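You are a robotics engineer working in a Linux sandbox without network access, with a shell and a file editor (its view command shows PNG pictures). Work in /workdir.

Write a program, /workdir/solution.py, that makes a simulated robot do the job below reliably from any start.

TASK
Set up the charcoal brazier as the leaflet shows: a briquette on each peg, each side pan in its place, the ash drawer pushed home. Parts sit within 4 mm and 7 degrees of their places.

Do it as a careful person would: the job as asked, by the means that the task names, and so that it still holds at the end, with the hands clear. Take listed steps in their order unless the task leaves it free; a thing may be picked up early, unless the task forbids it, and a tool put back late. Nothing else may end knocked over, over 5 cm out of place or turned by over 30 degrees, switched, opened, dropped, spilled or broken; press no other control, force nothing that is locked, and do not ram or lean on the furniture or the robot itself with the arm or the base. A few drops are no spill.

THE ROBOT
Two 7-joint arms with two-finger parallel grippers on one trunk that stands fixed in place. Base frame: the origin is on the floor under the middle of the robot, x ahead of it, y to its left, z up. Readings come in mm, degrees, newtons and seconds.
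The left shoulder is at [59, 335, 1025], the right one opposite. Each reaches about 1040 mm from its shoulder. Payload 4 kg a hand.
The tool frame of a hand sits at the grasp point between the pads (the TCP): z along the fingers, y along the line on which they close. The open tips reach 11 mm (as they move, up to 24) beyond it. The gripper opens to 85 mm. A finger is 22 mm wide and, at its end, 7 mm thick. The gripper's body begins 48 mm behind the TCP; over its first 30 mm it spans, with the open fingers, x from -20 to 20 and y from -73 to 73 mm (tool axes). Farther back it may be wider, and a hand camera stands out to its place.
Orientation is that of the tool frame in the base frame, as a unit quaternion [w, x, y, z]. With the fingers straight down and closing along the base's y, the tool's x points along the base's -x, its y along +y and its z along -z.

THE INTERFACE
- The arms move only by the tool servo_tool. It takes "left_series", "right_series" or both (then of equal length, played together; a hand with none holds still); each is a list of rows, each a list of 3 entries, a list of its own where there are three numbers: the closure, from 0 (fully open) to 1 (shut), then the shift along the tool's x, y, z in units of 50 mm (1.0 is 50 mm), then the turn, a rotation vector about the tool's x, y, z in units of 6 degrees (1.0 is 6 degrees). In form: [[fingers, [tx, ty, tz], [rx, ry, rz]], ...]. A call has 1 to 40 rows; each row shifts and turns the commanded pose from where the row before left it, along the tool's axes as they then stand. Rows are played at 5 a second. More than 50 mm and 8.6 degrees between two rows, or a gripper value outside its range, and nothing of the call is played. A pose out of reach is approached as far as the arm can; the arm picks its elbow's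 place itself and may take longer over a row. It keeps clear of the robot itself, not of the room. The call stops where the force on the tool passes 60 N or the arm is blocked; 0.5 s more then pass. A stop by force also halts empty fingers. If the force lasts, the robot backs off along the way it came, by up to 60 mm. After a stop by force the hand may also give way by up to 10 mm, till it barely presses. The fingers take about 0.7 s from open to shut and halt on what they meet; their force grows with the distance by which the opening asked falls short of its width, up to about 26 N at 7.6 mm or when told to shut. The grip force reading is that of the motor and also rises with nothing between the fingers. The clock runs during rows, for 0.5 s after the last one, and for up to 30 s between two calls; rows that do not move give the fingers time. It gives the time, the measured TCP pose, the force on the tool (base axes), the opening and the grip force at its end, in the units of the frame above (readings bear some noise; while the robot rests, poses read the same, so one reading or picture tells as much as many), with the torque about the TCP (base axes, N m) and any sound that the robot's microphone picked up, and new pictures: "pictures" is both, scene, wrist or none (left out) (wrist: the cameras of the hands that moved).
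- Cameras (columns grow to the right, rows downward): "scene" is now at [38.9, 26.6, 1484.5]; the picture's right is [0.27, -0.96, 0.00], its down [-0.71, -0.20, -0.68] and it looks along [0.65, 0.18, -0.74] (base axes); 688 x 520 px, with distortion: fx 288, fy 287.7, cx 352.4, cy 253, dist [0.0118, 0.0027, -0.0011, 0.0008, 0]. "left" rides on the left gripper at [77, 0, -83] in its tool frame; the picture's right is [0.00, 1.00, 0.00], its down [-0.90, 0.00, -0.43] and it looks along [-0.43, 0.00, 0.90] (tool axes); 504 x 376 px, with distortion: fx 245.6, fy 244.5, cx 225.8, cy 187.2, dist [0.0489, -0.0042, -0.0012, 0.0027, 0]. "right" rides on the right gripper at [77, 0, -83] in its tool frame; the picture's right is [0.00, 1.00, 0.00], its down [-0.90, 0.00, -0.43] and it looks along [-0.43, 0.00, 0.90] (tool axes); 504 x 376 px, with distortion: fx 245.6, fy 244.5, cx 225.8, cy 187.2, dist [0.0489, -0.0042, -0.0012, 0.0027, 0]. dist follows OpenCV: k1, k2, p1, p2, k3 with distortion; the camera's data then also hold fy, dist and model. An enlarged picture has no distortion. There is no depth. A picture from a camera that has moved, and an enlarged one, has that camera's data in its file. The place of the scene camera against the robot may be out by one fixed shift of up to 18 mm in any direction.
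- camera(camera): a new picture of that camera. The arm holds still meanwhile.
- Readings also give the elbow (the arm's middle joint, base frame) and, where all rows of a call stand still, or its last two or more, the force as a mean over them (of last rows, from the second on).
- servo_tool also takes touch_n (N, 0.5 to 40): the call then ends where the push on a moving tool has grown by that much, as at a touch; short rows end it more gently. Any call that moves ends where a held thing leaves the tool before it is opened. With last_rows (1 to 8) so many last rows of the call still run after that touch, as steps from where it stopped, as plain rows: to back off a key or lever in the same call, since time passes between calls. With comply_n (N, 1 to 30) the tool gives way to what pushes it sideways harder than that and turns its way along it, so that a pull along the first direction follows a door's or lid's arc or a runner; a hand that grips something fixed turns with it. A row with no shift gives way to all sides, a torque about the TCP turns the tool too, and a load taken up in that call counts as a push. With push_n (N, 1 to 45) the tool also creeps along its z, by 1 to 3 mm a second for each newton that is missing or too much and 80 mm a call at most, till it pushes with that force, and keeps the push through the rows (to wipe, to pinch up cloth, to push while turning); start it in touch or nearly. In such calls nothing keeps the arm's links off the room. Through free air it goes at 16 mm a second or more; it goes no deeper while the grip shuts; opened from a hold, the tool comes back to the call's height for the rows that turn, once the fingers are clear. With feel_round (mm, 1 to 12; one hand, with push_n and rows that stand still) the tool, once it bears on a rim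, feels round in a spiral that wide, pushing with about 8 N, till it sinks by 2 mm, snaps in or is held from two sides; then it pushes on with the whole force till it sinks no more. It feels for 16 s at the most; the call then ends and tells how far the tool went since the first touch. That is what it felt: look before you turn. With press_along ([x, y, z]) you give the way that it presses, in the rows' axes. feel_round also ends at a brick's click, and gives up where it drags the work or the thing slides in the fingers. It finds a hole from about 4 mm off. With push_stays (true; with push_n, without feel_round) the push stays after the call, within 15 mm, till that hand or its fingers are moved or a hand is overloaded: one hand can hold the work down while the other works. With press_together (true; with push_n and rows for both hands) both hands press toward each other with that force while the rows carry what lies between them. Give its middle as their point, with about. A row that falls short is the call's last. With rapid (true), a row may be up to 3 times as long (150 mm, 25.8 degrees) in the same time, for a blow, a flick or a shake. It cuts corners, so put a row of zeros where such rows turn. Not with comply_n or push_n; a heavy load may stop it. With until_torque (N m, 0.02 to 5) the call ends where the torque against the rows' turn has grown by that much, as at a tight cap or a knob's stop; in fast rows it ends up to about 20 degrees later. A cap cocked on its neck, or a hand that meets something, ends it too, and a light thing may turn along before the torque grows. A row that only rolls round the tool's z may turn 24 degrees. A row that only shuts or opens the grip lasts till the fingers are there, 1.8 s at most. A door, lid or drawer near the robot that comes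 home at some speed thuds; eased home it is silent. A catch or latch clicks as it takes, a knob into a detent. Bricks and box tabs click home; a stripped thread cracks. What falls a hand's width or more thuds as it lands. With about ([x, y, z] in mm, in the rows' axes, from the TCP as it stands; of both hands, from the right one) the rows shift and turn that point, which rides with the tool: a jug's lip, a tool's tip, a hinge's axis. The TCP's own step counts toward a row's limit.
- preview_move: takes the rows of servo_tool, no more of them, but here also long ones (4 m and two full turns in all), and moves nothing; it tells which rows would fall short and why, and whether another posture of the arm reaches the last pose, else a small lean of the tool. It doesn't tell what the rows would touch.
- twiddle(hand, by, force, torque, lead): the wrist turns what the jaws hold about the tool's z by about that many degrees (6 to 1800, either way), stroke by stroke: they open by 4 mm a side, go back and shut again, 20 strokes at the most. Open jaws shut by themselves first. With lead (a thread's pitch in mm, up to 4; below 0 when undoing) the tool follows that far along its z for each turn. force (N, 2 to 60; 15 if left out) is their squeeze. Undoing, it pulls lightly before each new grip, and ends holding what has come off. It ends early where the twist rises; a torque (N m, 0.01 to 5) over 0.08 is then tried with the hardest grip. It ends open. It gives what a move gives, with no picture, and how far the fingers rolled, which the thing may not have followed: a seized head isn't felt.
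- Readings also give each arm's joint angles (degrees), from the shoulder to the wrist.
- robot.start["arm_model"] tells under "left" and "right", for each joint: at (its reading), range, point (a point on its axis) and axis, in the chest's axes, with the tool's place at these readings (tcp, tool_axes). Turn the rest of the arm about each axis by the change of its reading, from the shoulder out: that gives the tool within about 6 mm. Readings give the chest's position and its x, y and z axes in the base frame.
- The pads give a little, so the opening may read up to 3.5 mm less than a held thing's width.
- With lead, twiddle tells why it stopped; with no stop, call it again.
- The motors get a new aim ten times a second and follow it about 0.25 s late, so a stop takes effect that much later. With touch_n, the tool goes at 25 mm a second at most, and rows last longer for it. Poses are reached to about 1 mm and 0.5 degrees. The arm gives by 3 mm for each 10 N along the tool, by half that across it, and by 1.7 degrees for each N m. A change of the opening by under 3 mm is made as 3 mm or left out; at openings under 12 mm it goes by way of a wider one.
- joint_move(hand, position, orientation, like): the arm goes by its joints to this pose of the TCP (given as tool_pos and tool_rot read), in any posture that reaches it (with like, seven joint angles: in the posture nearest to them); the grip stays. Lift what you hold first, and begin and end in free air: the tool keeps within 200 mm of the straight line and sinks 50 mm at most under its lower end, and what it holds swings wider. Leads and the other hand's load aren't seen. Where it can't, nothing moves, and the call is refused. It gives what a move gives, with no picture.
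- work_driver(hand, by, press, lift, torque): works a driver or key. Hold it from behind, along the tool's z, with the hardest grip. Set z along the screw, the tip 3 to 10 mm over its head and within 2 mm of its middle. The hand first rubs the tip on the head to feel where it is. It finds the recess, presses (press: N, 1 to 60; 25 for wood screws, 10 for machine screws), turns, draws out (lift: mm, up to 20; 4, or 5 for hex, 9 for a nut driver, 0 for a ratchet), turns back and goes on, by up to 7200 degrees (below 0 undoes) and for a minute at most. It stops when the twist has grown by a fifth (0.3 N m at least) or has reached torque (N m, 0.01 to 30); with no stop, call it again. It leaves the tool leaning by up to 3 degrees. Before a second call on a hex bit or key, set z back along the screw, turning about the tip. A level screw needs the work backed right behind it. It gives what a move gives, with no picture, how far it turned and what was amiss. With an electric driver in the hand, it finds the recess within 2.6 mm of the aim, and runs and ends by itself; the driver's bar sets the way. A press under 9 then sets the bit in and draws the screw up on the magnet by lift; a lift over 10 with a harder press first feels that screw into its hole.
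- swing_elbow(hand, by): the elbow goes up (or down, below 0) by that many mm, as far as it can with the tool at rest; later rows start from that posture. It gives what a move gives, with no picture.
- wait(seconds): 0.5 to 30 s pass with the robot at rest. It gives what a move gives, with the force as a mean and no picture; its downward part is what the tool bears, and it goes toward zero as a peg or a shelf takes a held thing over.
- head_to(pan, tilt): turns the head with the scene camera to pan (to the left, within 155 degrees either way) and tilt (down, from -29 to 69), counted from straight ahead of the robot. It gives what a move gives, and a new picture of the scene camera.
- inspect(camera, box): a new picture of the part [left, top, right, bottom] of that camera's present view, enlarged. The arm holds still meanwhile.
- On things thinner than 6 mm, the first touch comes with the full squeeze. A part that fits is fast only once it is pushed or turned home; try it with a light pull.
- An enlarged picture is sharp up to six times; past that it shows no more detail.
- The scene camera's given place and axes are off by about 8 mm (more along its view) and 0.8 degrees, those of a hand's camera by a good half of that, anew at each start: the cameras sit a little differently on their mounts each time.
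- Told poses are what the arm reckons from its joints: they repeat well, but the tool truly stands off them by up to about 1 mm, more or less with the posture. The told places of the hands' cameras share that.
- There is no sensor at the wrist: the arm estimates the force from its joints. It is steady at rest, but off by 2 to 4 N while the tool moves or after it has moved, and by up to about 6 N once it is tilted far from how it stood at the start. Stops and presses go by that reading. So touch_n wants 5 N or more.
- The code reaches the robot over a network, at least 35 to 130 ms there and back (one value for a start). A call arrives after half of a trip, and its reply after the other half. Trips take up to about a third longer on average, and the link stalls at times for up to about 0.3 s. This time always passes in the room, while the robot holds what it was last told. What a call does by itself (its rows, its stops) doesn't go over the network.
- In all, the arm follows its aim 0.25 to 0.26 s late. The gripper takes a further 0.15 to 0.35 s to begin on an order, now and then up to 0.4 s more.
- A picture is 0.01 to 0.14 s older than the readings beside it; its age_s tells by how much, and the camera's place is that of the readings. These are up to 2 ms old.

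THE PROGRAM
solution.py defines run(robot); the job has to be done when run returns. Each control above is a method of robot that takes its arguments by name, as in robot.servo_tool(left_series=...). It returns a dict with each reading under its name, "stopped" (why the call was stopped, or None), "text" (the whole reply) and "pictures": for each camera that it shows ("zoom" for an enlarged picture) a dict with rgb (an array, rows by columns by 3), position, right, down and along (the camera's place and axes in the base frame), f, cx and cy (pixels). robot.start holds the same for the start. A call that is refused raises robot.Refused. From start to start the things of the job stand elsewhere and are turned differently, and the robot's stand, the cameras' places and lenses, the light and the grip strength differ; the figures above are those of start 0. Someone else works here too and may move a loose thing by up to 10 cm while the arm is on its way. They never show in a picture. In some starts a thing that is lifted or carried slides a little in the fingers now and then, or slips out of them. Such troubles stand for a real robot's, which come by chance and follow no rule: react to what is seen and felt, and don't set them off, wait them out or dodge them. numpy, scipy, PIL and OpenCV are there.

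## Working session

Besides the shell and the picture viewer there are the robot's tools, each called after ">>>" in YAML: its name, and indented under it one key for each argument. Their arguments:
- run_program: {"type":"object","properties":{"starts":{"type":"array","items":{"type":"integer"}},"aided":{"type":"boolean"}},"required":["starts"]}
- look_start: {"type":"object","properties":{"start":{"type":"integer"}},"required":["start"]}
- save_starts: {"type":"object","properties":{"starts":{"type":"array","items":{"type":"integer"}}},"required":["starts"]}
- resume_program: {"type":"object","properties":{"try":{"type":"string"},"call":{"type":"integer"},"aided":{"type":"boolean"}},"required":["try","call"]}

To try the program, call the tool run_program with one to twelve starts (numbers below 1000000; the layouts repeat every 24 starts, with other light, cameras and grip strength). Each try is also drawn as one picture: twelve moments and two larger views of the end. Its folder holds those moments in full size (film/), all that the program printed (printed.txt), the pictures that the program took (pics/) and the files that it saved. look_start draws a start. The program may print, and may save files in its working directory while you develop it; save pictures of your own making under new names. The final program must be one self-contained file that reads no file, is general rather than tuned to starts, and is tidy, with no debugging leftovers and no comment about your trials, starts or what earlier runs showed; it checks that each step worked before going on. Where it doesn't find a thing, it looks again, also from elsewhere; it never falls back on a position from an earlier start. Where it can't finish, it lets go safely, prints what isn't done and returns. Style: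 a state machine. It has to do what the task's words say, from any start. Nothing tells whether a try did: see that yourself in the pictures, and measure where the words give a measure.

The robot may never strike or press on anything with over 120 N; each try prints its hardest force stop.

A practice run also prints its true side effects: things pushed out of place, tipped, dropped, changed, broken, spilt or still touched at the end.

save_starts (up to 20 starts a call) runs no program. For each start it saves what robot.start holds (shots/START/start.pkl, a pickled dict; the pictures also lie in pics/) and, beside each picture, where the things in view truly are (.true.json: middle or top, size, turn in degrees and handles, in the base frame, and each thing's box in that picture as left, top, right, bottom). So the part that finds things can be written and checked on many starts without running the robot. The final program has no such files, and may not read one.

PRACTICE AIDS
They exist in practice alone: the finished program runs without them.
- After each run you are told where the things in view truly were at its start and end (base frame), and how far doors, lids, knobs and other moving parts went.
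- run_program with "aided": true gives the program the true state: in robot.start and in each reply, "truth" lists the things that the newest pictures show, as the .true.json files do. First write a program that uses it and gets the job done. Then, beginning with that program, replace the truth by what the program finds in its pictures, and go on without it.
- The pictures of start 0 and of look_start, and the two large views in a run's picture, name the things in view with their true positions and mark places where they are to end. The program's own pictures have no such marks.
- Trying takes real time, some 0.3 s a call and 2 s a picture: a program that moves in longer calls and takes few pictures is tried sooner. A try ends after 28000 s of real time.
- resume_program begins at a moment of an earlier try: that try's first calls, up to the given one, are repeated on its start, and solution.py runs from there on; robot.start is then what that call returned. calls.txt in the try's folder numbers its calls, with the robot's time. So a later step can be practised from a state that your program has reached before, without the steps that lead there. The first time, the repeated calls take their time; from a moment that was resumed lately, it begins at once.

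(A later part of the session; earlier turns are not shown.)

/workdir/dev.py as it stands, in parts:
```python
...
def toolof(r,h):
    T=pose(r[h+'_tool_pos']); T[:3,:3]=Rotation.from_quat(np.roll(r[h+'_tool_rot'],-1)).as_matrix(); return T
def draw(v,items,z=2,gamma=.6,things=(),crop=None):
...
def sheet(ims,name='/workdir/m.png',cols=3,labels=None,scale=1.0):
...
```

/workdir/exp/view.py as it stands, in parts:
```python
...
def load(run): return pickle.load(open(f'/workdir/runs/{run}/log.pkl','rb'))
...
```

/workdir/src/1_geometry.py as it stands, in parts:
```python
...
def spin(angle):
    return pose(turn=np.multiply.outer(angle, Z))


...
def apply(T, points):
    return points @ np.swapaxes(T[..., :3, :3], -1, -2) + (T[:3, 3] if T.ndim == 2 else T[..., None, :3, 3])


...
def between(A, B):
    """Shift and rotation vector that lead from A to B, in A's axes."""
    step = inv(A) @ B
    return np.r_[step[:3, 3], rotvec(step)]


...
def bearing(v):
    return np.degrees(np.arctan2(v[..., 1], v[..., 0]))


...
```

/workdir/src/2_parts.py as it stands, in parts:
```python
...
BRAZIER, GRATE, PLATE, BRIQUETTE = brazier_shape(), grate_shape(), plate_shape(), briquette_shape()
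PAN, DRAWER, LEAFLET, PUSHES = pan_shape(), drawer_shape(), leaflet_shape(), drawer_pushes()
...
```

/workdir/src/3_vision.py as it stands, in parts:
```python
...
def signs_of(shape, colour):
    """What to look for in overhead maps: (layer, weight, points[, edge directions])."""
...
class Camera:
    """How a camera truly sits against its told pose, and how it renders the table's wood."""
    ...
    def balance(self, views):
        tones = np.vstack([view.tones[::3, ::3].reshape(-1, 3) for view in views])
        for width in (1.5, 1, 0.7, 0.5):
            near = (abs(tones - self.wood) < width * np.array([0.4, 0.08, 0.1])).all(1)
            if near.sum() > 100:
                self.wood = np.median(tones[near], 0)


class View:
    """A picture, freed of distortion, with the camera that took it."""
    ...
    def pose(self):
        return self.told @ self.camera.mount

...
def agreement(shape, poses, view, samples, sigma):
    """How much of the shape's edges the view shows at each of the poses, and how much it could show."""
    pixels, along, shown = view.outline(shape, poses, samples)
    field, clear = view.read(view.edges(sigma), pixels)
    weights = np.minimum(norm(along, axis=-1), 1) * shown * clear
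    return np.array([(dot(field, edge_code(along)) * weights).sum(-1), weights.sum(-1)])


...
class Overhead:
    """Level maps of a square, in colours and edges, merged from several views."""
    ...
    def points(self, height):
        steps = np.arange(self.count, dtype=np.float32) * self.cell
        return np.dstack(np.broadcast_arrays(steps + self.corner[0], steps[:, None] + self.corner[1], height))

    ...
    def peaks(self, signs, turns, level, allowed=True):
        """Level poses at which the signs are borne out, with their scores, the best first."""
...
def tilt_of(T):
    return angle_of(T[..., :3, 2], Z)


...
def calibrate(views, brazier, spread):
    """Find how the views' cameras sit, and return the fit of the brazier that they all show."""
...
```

```bash
cd /workdir && wc -l src/*.py && cat >> dev.py <<'E'
def loadlog(run):
    if not os.path.isdir(run): run=sorted(glob.glob(f'/workdir/runs/{run}'))[-1]
    L=pickle.load(open(run+'/log.pkl','rb'))
    for n,kw,r in L:
        if isinstance(r,dict) and r.get('pictures'):
            for p in r['pictures'].values(): p['rgb']=cv2.imdecode(p['rgb'],1)
    return L
def logviews(L,cams):
    out=[]; last=None
    for i,(n,kw,r) in enumerate(L):
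        if not isinstance(r,dict): continue
        if 'left_tool_pos' in r: last=r
        if i and r.get('pictures'):
            for c,p in r['pictures'].items():
                c=kw.get('camera',c)
                v=View(p,cams[c],*(() if c=='scene' else (toolof(last,c),last[c+'_finger_gap']))); v.call=i; out.append(v)
    return out
def truth_of(L,upto=None):
    T={}
    for n,kw,r in L[:upto]:
        if isinstance(r,dict):
            for t in r.get('truth') or []: T[(t['name'],tuple(t['centre']) if 'briq' in t['name'] else 0)]=t
    return list(T.values())
def newcams(): return {c:Camera(c) for c in('left','right','scene')}
E
cat > t1.py <<'E'
from dev import *
L=loadlog('008_start0'); V=logviews(L,newcams())
print([r for n,kw,r in L if n=='preview_move'][0])
print([(v.call,v.camera.name[0],v.pose[:3,3].round()) for v in V])
sheet([draw(v,[],1,.8) for v in V],cols=4,labels=[v.call for v in V],scale=.75)
E
python3 t1.py
```

```text
  246 src/1_geometry.py
  142 src/2_parts.py
  419 src/3_vision.py
  209 src/4_planning.py
  122 src/5_motion.py
  104 src/6_job.py
 1242 total
{'stopped': None, 'text': 'every row is in reach', 'every row is in reach': '', 'truth': [{'name': 'charcoal brazier', 'centre': [737.0, 207.0, 794.0], 'size': [263.0, 263.0, 108.0], 'yaw': -90.0, 'tilt': 0, 'foot_top_z': [740.0, 848.0]}, {'name': 'ash drawer', 'centre': [607.0, 598.0, 765.0], 'size': [208.0, 96.0, 35.0], 'yaw': -98.0, 'tilt': 0, 'foot_top_z': [748.0, 783.0]}, {'name': 'fire grate', 'centre': [717.0, 464.0, 770.0], 'size': [120.0, 120.0, 44.0], 'yaw': -98.0, 'tilt': 0, 'foot_top_z': [748.0, 792.0]}, {'name': 'charcoal briquette', 'centre': [540.0, -194.0, 766.0], 'size': [32.0, 37.0, 36.0], 'yaw': 82.0, 'tilt': 0, 'foot_top_z': [748.0, 784.0]}, {'name': 'charcoal briquette',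 'centre': [645.0, -285.0, 756.0], 'size': [32.0, 37.0, 36.0], 'yaw': -102.0, 'tilt': 90, 'foot_top_z': [740.0, 772.0]}, {'name': 'charcoal briquette', 'centre': [617.0, -188.0, 766.0], 'size': [32.0, 37.0, 36.0], 'yaw': -69.0, 'tilt': 0, 'foot_top_z': [748.0, 784.0]}, {'name': 'charcoal briquette', 'centre': [563.0, -249.0, 766.0], 'size': [32.0, 37.0, 36.0], 'yaw': 90.0, 'tilt': 0, 'foot_top_z': [748.0, 784.0]}, {'name': 'charcoal briquette', 'centre': [753.0, -251.0, 766.0], 'size': [32.0, 37.0, 36.0], 'yaw': -33.0, 'tilt': 0, 'foot_top_z': [748.0, 784.0]}, {'name': 'charcoal briquette', 'centre': [884.0, -230.0, 762.0], 'size': [32.0, 37.0, 36.0], 'yaw': 2.0, 'tilt': 16, 'foot_top_z': [740.0, 783.0]}, {'name': 'corn side pan', 'centre': [730.0, -52.0, 766.0], 'size': [173.0, 64.0, 36.0], 'yaw': -89.0, 'tilt': 0, 'foot_top_z': [748.0, 784.0]}, {'name': 'kimchi side pan', 'centre': [574.0, -54.0, 766.0], 'size': [173.0, 64.0, 36.0], 'yaw': -89.0, 'tilt': 0, 'foot_top_z': [748.0, 784.0]}, {'name': 'garlic side pan', 'centre': [879.0, -89.0, 765.0], 'size': [173.0, 64.0, 36.0], 'yaw': -168.0, 'tilt': 5, 'foot_top_z': [739.0, 790.0]}, {'name': 'chilli side pan', 'centre': [652.0, -53.0, 766.0], 'size': [173.0, 64.0, 36.0], 'yaw': -89.0, 'tilt': 0, 'foot_top_z': [748.0, 784.0]}, {'name': 'domed grill plate', 'centre': [807.0, 599.0, 772.0], 'size': [162.0, 162.0, 49.0], 'yaw': -98.0, 'tilt': 0, 'foot_top_z': [748.0, 797.0]}], 'pictures': {}}
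[(5, 'l', array([ 655.,  205., 1185.])), (8, 'l', array([ 730.,  352., 1161.])), (11, 'l', array([ 656.,   77., 1163.])), (14, 'l', array([ 545.,  311., 1124.])), (20, 'r', array([ 654.,   78., 1164.])), (23, 'r', array([ 583.,  206., 1162.])), (26, 'r', array([ 462.,  204., 1074.])), (30, 'r', array([ 595.,  -28., 1074.])), (33, 'r', array([ 591., -184., 1214.])), (36, 'r', array([ 645., -366., 1214.])), (39, 'r', array([ 741., -318., 1183.])), (42, 'r', array([ 689., -135., 1183.])), (47, 'l', array([ 491.,  417., 1222.])), (50, 'l', array([ 440.,  601., 1223.])), (53, 'l', array([ 572.,  613., 1212.])), (56, 'l', array([ 621.,  430., 1212.]))]
```

View /workdir/m.png

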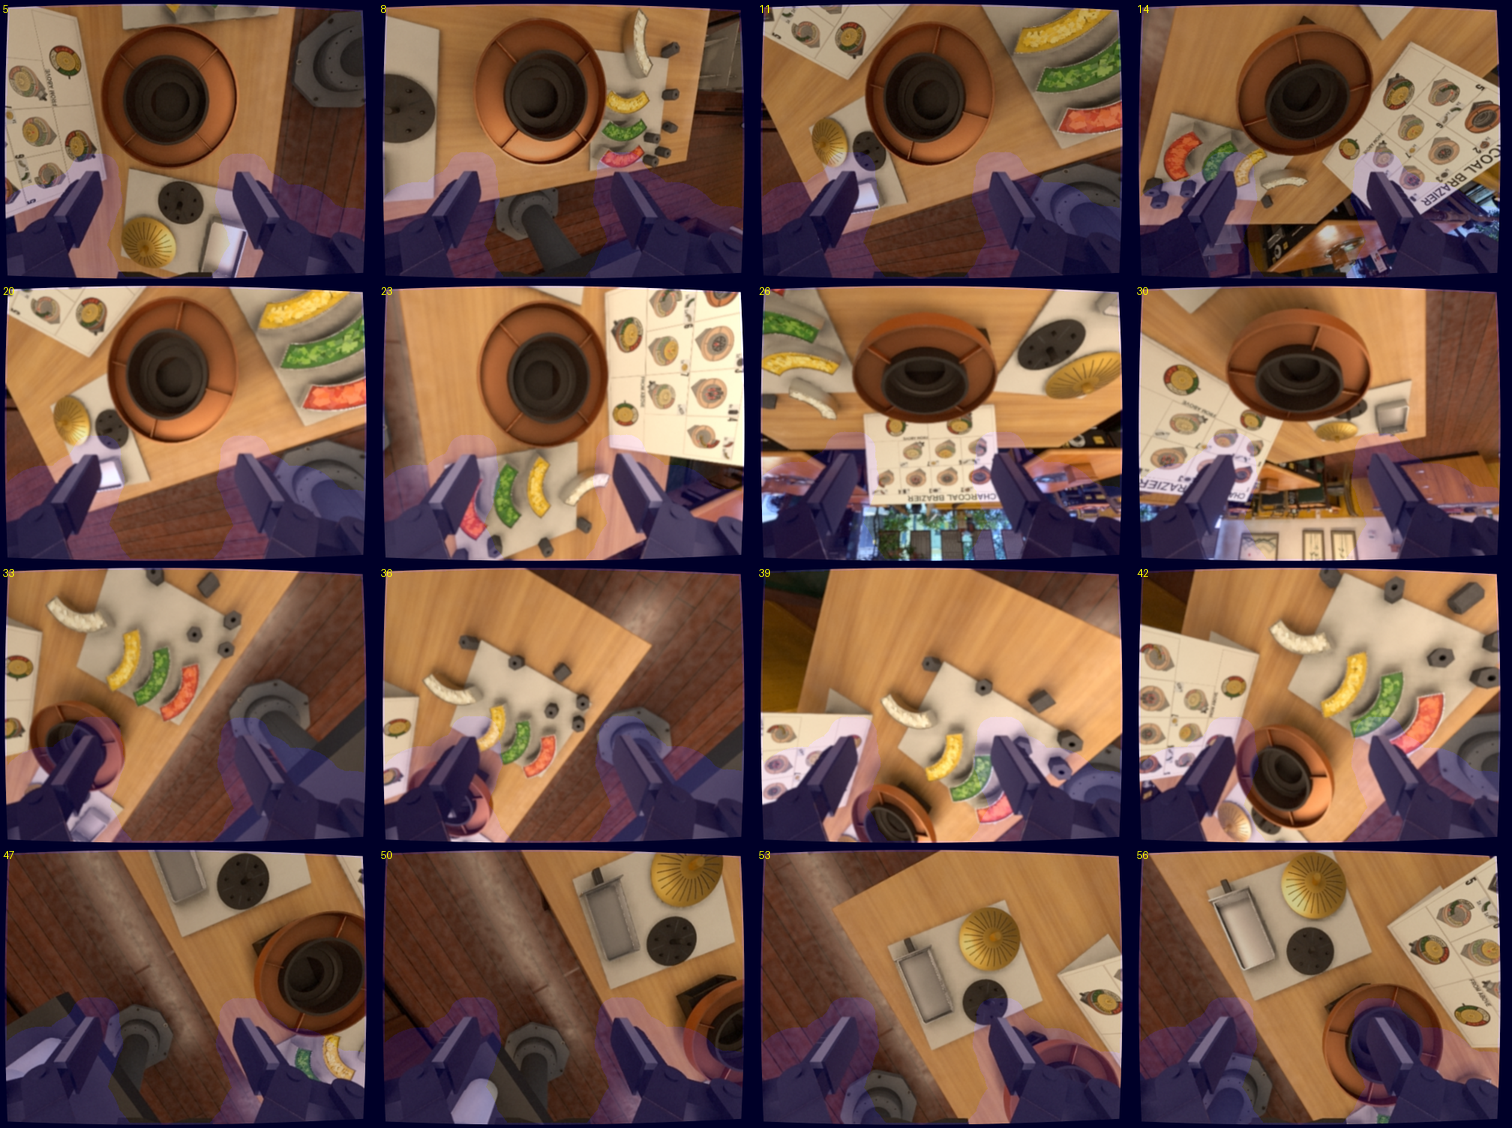

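```bash
cd /workdir && cat > t2.py <<'E'
from dev import *
SH={'brazier':BRAZIER,'drawer':DRAWER,'grate':GRATE,'briquette':BRIQUETTE,'pan':PAN,'plate':PLATE}
def err(shape,T,TT):
    c=apply(T,shape.centre); best=None
    for t in TT:
        if SH.get(t['name'].split()[-1]) is shape:
            d=c-t['centre']
            if best is None or norm(d)<norm(best[0]): best=(d,t)
    if best is None: return ''
    d,t=best; per=shape.period; y=(bearing(T[:3,0])+(90 if shape is PAN else 0)-t['yaw']+per/2)%per-per/2
    return f"d{d.round(1)} yaw{y:.1f} tilt{tilt_of(T):.0f}/{t['tilt']}"
if __name__=='__main__':
  for run in sys.argv[1:]:
    L=loadlog(run); cams=newcams(); V=logviews(L,cams); TT=truth_of(L); t0=time.time()
    for c in('left','right'): cams[c].balance([v for v in V[:8] if v.camera.name==c])
    B=[t for t in TT if t['name']=='charcoal brazier'][0]
    g=Overhead(V[:8],B['centre'],250,3).peaks(signs_of(BRAZIER,'rust'),[0],740)[0][1]; print(g[:3,3])
    f=calibrate(V[:8],g,10); print(f.quality,f.seen,err(BRAZIER,f.pose,TT),[between(np.eye(4),cams[c].mount) for c in('left','right')],time.time()-t0)
    turns=f.pose@spin(np.arange(0,360,1.)); 
    k=np.flatnonzero(abs(BRAZIER.tangents[:,0]*BRAZIER.points[:,1]-BRAZIER.tangents[:,1]*BRAZIER.points[:,0])<0.9*norm(BRAZIER.points[:,:2],axis=1)); k=k[(BRAZIER.points[k,2]>96)&(abs(BRAZIER.tangents[k,2])<.1)]; print(len(k))
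    a=sum(agreement(BRAZIER,turns[:90],v,k,1) for v in V[:8]); sc=a[0]/a[1]; print(sc.argmax(),sc.max(),np.median(sc))
    f=calibrate(V[:8],turns[sc.argmax()],10); print(f.quality,f.seen,err(BRAZIER,f.pose,TT),[between(np.eye(4),cams[c].mount) for c in('left','right')],time.time()-t0)
    V=logviews(L,cams)
    O=Overhead(V,f.pose[:3,3],720,3)
    for shape,col,n in((LEAFLET,'white',1),(PLATE,'brass',1),(PAN,'red',1),(PAN,'green',1),(PAN,'yellow',1),(PAN,'white',1),(GRATE,'dark',1),(DRAWER,'steel',1),(BRIQUETTE,'dark',6)):
        t0=time.time(); P=O.peaks(signs_of(shape,col),np.arange(0,shape.period,6 if shape.period>60 else 90),740+(shape is not LEAFLET)*6)
        print(col,round(time.time()-t0,1))
        for s,T in P[:n+2]: print('    ',round(s,2),T[:2,3],round(bearing(T[:3,0])),err(shape,T,TT))
E
python3 t2.py 008_start0 008_start5
```

```text
[737. 207. 740.]
0.6597474170356884 0.5575 d[-0.1 -0.3  2.7] yaw90.1 tilt0/0 [array([ 0.37,  1.96, -1.41, -0.06, -0.07, -0.02]), array([ 1.99,  3.98,  0.97, -0.45,  0.12,  0.04])] 1.069734811782837
88
0 0.5042932188318422 -0.3969023800683699
0.6671351873290361 0.5576785714285715 d[-0.2 -0.4  3. ] yaw90.2 tilt0/0 [array([ 0.81,  2.36, -1.63, -0.02, -0.13, -0.03]), array([ 2.03,  3.39,  0.67, -0.58,  0.12,  0.05])] 2.02054762840271
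white 2.7
     0.8 [964.81 212.63] 6 
     0.69 [1447.81  227.63] 180 
     0.69 [1453.81  263.63] 180 
brass 1.0
     0.99 [805.81 599.63] 0 d[-1.2  0.6 -1.5] yaw-7.0 tilt0/0
     0.26 [778.81 -42.37] 0 d[ -28.2 -641.4   -1.5] yaw-7.0 tilt0/0
     0.26 [754.81 599.63] 0 d[-52.2   0.6  -1.5] yaw-7.0 tilt0/0
red 3.3
     0.86 [574.81 -54.37] 180 d[ 0.9 -0.4 -3. ] yaw-1.0 tilt0/0
     0.45 [856.81 206.63] 0 d[126.7 258.6  -3. ] yaw179.0 tilt0/0
     0.39 [847.81 164.63] -24 d[117.7 216.7  -3. ] yaw155.0 tilt0/0
green 2.4
     0.94 [652.81 -54.37] 180 d[ 0.9 -1.4 -3. ] yaw-1.0 tilt0/0
     0.34 [574.81 -54.37] 180 d[ 0.9 -0.4 -3. ] yaw-1.0 tilt0/0
     0.33 [730.81 -51.37] 180 d[ 0.9  0.6 -3. ] yaw-1.0 tilt0/0
yellow 2.4
     1.0 [730.81 -51.37] 180 d[ 0.9  0.6 -3. ] yaw-1.0 tilt0/0
     0.4 [763.81 584.63] 0 d[ 33.7 636.6  -3. ] yaw179.0 tilt0/0
     0.34 [574.81 -54.37] 180 d[ 0.9 -0.4 -3. ] yaw-1.0 tilt0/0
white 2.4
     0.87 [883.81 -87.37] 102 d[ 4.8  1.5 -2. ] yaw0.0 tilt0/5
     0.53 [607.81 431.63] 72 d[-44.2 484.5  -3. ] yaw-109.0 tilt0/0
     0.53 [940.81 236.63] 6 d[ 61.7 325.6  -2. ] yaw-96.0 tilt0/5
dark 1.0
     0.85 [715.81 464.63] 0 d[-1.2  0.6 -2. ] yaw-22.0 tilt0/0
     0.53 [ 175.81 -297.37] 0 d[-541.2 -761.4   -2. ] yaw-22.0 tilt0/0
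     0.46 [1102.81 -471.37] 0 d[ 385.8 -935.4   -2. ] yaw-22.0 tilt0/0
steel 3.4
     0.99 [607.81 596.63] -96 d[ 0.8 -1.4 -1.5] yaw2.0 tilt0/0
     0.88 [607.81 560.63] 84 d[  0.8 -37.4  -1.5] yaw-178.0 tilt0/0
     0.64 [817.81 482.63] -96 d[ 210.8 -115.4   -1.5] yaw2.0 tilt0/0
dark 0.6
     0.97 [ 646.81 -285.37] 0 d[ 1.8 -0.4  8. ] yaw-18.0 tilt0/90
     0.95 [ 619.81 -189.37] 0 d[ 2.8 -1.4 -2. ] yaw9.0 tilt0/0
     0.94 [ 541.81 -195.37] 0 d[ 1.8 -1.4 -2. ] yaw-22.0 tilt0/0
     0.94 [ 754.81 -249.37] 0 d[ 1.8  1.6 -2. ] yaw-27.0 tilt0/0
     0.93 [ 883.81 -228.37] 0 d[-0.2  1.6  2. ] yaw-2.0 tilt0/16
     0.93 [ 565.81 -249.37] 0 d[ 2.8 -0.4 -2. ] yaw-30.0 tilt0/0
     0.75 [ 790.81 -489.37] 0 d[  37.8 -238.4   -2. ] yaw-27.0 tilt0/0
     0.7 [ 223.81 -363.37] 0 d[-339.2 -114.4   -2. ] yaw-30.0 tilt0/0
[ 670. -368.  740.]
0.5963565926578683 0.5410714285714285 d[ 2.  -1.   1.6] yaw132.5 tilt0/0 [array([ 1.11, -5.72,  0.67,  0.31,  0.15,  0.1 ]), array([ 5.17,  0.79, -4.28, -0.02,  0.4 ,  0.02])] 0.9351544380187988
88
47 0.43629457996156223 -0.3810860522983014
0.6363644180767803 0.5366071428571428 d[ 2.  -1.1  1.7] yaw179.6 tilt0/0 [array([ 0.88, -6.39,  0.74,  0.24,  0.18,  0.15]), array([ 5.05,  1.06, -4.49,  0.01,  0.44,  0.  ])] 1.8356592655181885
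white 2.6
     0.82 [ 875.98 -516.12] -42 
     0.72 [ 905.98 -798.12] 54 
     0.72 [ 881.98 -780.12] 54 
brass 0.9
     1.08 [1049.98 -156.12] 0 d[ 3.  -2.1 -1.5] yaw-2.0 tilt0/0
     0.28 [ 500.98 -564.12] 0 d[-546.  -410.1   -1.5] yaw-2.0 tilt0/0
     0.25 [ 470.98 -501.12] 0 d[-576.  -347.1   -1.5] yaw-2.0 tilt0/0
red 3.3
     0.81 [ 374.98 -429.12] 138 d[ 0.  -0.2 -3. ] yaw2.0 tilt0/0
     0.32 [ 485.98 -540.12] 138 d[-1.  -3.2 -3. ] yaw2.0 tilt0/0
     0.29 [ 593.98 -648.12] 132 d[ 4.  -5.2 -1. ] yaw1.0 tilt0/10
green 2.5
     0.89 [ 431.98 -483.12] 138 d[ 1.  -0.2 -3. ] yaw2.0 tilt0/0
     0.39 [ 383.98 -540.12] -24 d[-47.1 -57.1  -3. ] yaw-160.0 tilt0/0
     0.32 [ 485.98 -540.12] 138 d[-1.  -3.2 -3. ] yaw2.0 tilt0/0
yellow 2.4
     0.99 [ 485.98 -540.12] 138 d[-1.  -3.2 -3. ] yaw2.0 tilt0/0
     0.53 [ 992.98 -129.12] 144 d[506.1 407.8  -3. ] yaw8.0 tilt0/0
     0.32 [ 374.98 -429.12] 138 d[ 0.  -0.2 -3. ] yaw2.0 tilt0/0
white 2.3
     0.85 [ 593.98 -645.12] 132 d[ 4.  -2.2 -1. ] yaw1.0 tilt0/10
     0.61 [  47.98 -285.12] -126 d[-327.   143.9   -3. ] yaw98.0 tilt0/0
     0.58 [  65.98 -315.12] 60 d[-309.1  113.8   -3. ] yaw-76.0 tilt0/0
dark 0.9
     0.89 [ 824.98 -204.12] 0 d[ 2.  -1.1 -2. ] yaw-2.0 tilt0/0
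     0.5 [  -6.02 -411.12] 0 d[-829.  -208.1   -2. ] yaw-2.0 tilt0/0
     0.39 [356.98  83.88] 0 d[-466.   286.9   -2. ] yaw-2.0 tilt0/0
steel 3.2
     0.94 [941.98 -12.12] 48 d[ 2.  -3.1 -1.5] yaw3.0 tilt0/4
     0.81 [971.98  20.88] -132 d[32.  29.9 -1.5] yaw-177.0 tilt0/4
     0.79 [  20.98 -315.12] -24 d[-919.  -306.1   -1.5] yaw-69.0 tilt0/4
dark 0.5
     0.95 [ 548.98 -807.12] 0 d[ 3.  -1.1  6. ] yaw-13.0 tilt0/0
     0.94 [ 314.98 -666.12] 0 d[ 2.  -1.1  1. ] yaw-3.0 tilt0/19
     0.93 [ 278.98 -504.12] 0 d[ 4.  -1.1 -2. ] yaw-13.0 tilt0/0
     0.93 [ 449.98 -750.12] 0 d[ 2.  -3.1 -2. ] yaw-17.0 tilt0/0
     0.93 [ 269.98 -615.12] 0 d[ 3.  -0.1  0. ] yaw-17.0 tilt0/26
     0.91 [ 356.98 -591.12] 0 d[ 4.  -2.1 -2. ] yaw-8.0 tilt0/0
     0.8 [884.98 -69.12] 0 d[532.  519.9  -2. ] yaw-8.0 tilt0/0
     0.73 [992.98  68.88] 0 d[640.  657.9  -2. ] yaw-8.0 tilt0/0
```

```bash
cd /workdir && cat > t3.py <<'E'
from t2 import *
for run in sys.argv[1:]:
    L=loadlog(run); TT=truth_of(L); B=[t for t in TT if t['name']=='charcoal brazier'][0]
    g=pose(B['centre'][:2]+[740])@spin(B['yaw'])
    for n,sp in((8,10),(8,0.01),(16,10),(16,.01)):
        cams=newcams(); V=logviews(L,cams); T=g
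        for rep in range(2):
            f=calibrate(V[:n],T,sp); T=f.pose
            print(n,sp,round(f.quality,3),err(BRAZIER,f.pose,TT),*[between(np.eye(4),cams[c].mount) for c in('left','right')])
        V=logviews(L,cams)
    sheet([draw(V[i],[(BRAZIER,T)],4,.6,crop=(apply(T,80*Z),120)) for i in (3,6)],cols=2,scale=.8)
E
python3 t3.py 008_start5 008_start0
```

```text
8 10 0.636 d[ 1.9 -1.   1.7] yaw-0.1 tilt0/0 [ 1.09 -5.64  0.5   0.29  0.16  0.1 ] [ 5.23  0.8  -4.42 -0.03  0.39  0.03]
8 10 0.639 d[ 2.  -1.1  1.6] yaw-0.1 tilt0/0 [ 0.79 -6.34  0.8   0.24  0.2   0.16] [ 5.08  0.84 -4.52 -0.03  0.43  0.01]
8 0.01 0.634 d[ 1.9 -1.   2. ] yaw-0.1 tilt0/0 [ 1.09 -5.67  0.28  0.28  0.17  0.1 ] [ 5.19  0.84 -4.61 -0.04  0.39  0.04]
8 0.01 0.638 d[ 1.8 -1.   2. ] yaw-0.1 tilt0/0 [ 0.76 -6.37  0.44  0.22  0.21  0.16] [ 5.06  0.98 -4.88 -0.03  0.43  0.01]
16 10 0.622 d[ 2.  -1.2  1.5] yaw-0.3 tilt0/0 [ 2.01 -5.8   1.59  0.35  0.07 -0.26] [ 3.73  1.42 -4.09  0.09  0.66  0.08]
16 10 0.628 d[ 2.  -1.3  1.5] yaw-0.4 tilt0/0 [ 2.41 -6.18  1.73  0.32  0.03 -0.31] [ 2.98  1.93 -4.33  0.14  0.78  0.12]
16 0.01 0.623 d[ 1.9 -1.1  2. ] yaw-0.3 tilt0/0 [ 2.05 -5.78  1.24  0.34  0.07 -0.27] [ 3.66  1.52 -4.36  0.08  0.67  0.08]
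16 0.01 0.629 d[ 1.9 -1.2  2. ] yaw-0.3 tilt0/0 [ 2.51 -6.18  1.34  0.3   0.02 -0.33] [ 2.88  1.99 -4.64  0.13  0.79  0.12]
8 10 0.678 d[-0.1 -0.4  2.6] yaw0.0 tilt0/0 [ 0.31  1.94 -1.35 -0.06 -0.06 -0.03] [ 1.98  4.15  1.05 -0.44  0.12  0.05]
8 10 0.683 d[-0.2 -0.4  2.8] yaw-0.0 tilt0/0 [ 0.65  2.26 -1.57 -0.03 -0.1  -0.06] [ 1.99  3.59  0.69 -0.56  0.12  0.07]
8 0.01 0.672 d[ 0.  -0.4  2. ] yaw-0.0 tilt0/0 [ 0.26  1.69 -0.9  -0.06 -0.05 -0.04] [ 2.04  4.15  1.4  -0.41  0.11  0.05]
8 0.01 0.677 d[ 0.  -0.4  2. ] yaw0.0 tilt0/0 [ 0.56  1.89 -0.91 -0.04 -0.09 -0.08] [ 2.15  3.8   1.34 -0.5   0.1   0.08]
16 10 0.671 d[-0.1 -0.3  2.6] yaw-0.1 tilt0/0 [ 1.51  2.06 -1.07 -0.02 -0.2  -0.2 ] [ 1.21  3.59  1.11 -0.51  0.27  0.08]
16 10 0.678 d[-0.2 -0.3  2.8] yaw-0.1 tilt0/0 [ 1.91  2.35 -1.4  -0.   -0.26 -0.21] [ 0.24  2.73  1.   -0.64  0.42  0.15]
16 0.01 0.668 d[ 0.1 -0.3  2. ] yaw-0.1 tilt0/0 [ 1.51  1.83 -0.66 -0.03 -0.21 -0.19] [ 1.25  3.63  1.34 -0.46  0.27  0.08]
16 0.01 0.67 d[ 0.1 -0.3  2. ] yaw-0.1 tilt0/0 [ 1.87  2.02 -0.81 -0.01 -0.26 -0.21] [ 0.37  2.77  1.52 -0.59  0.4   0.11]
```

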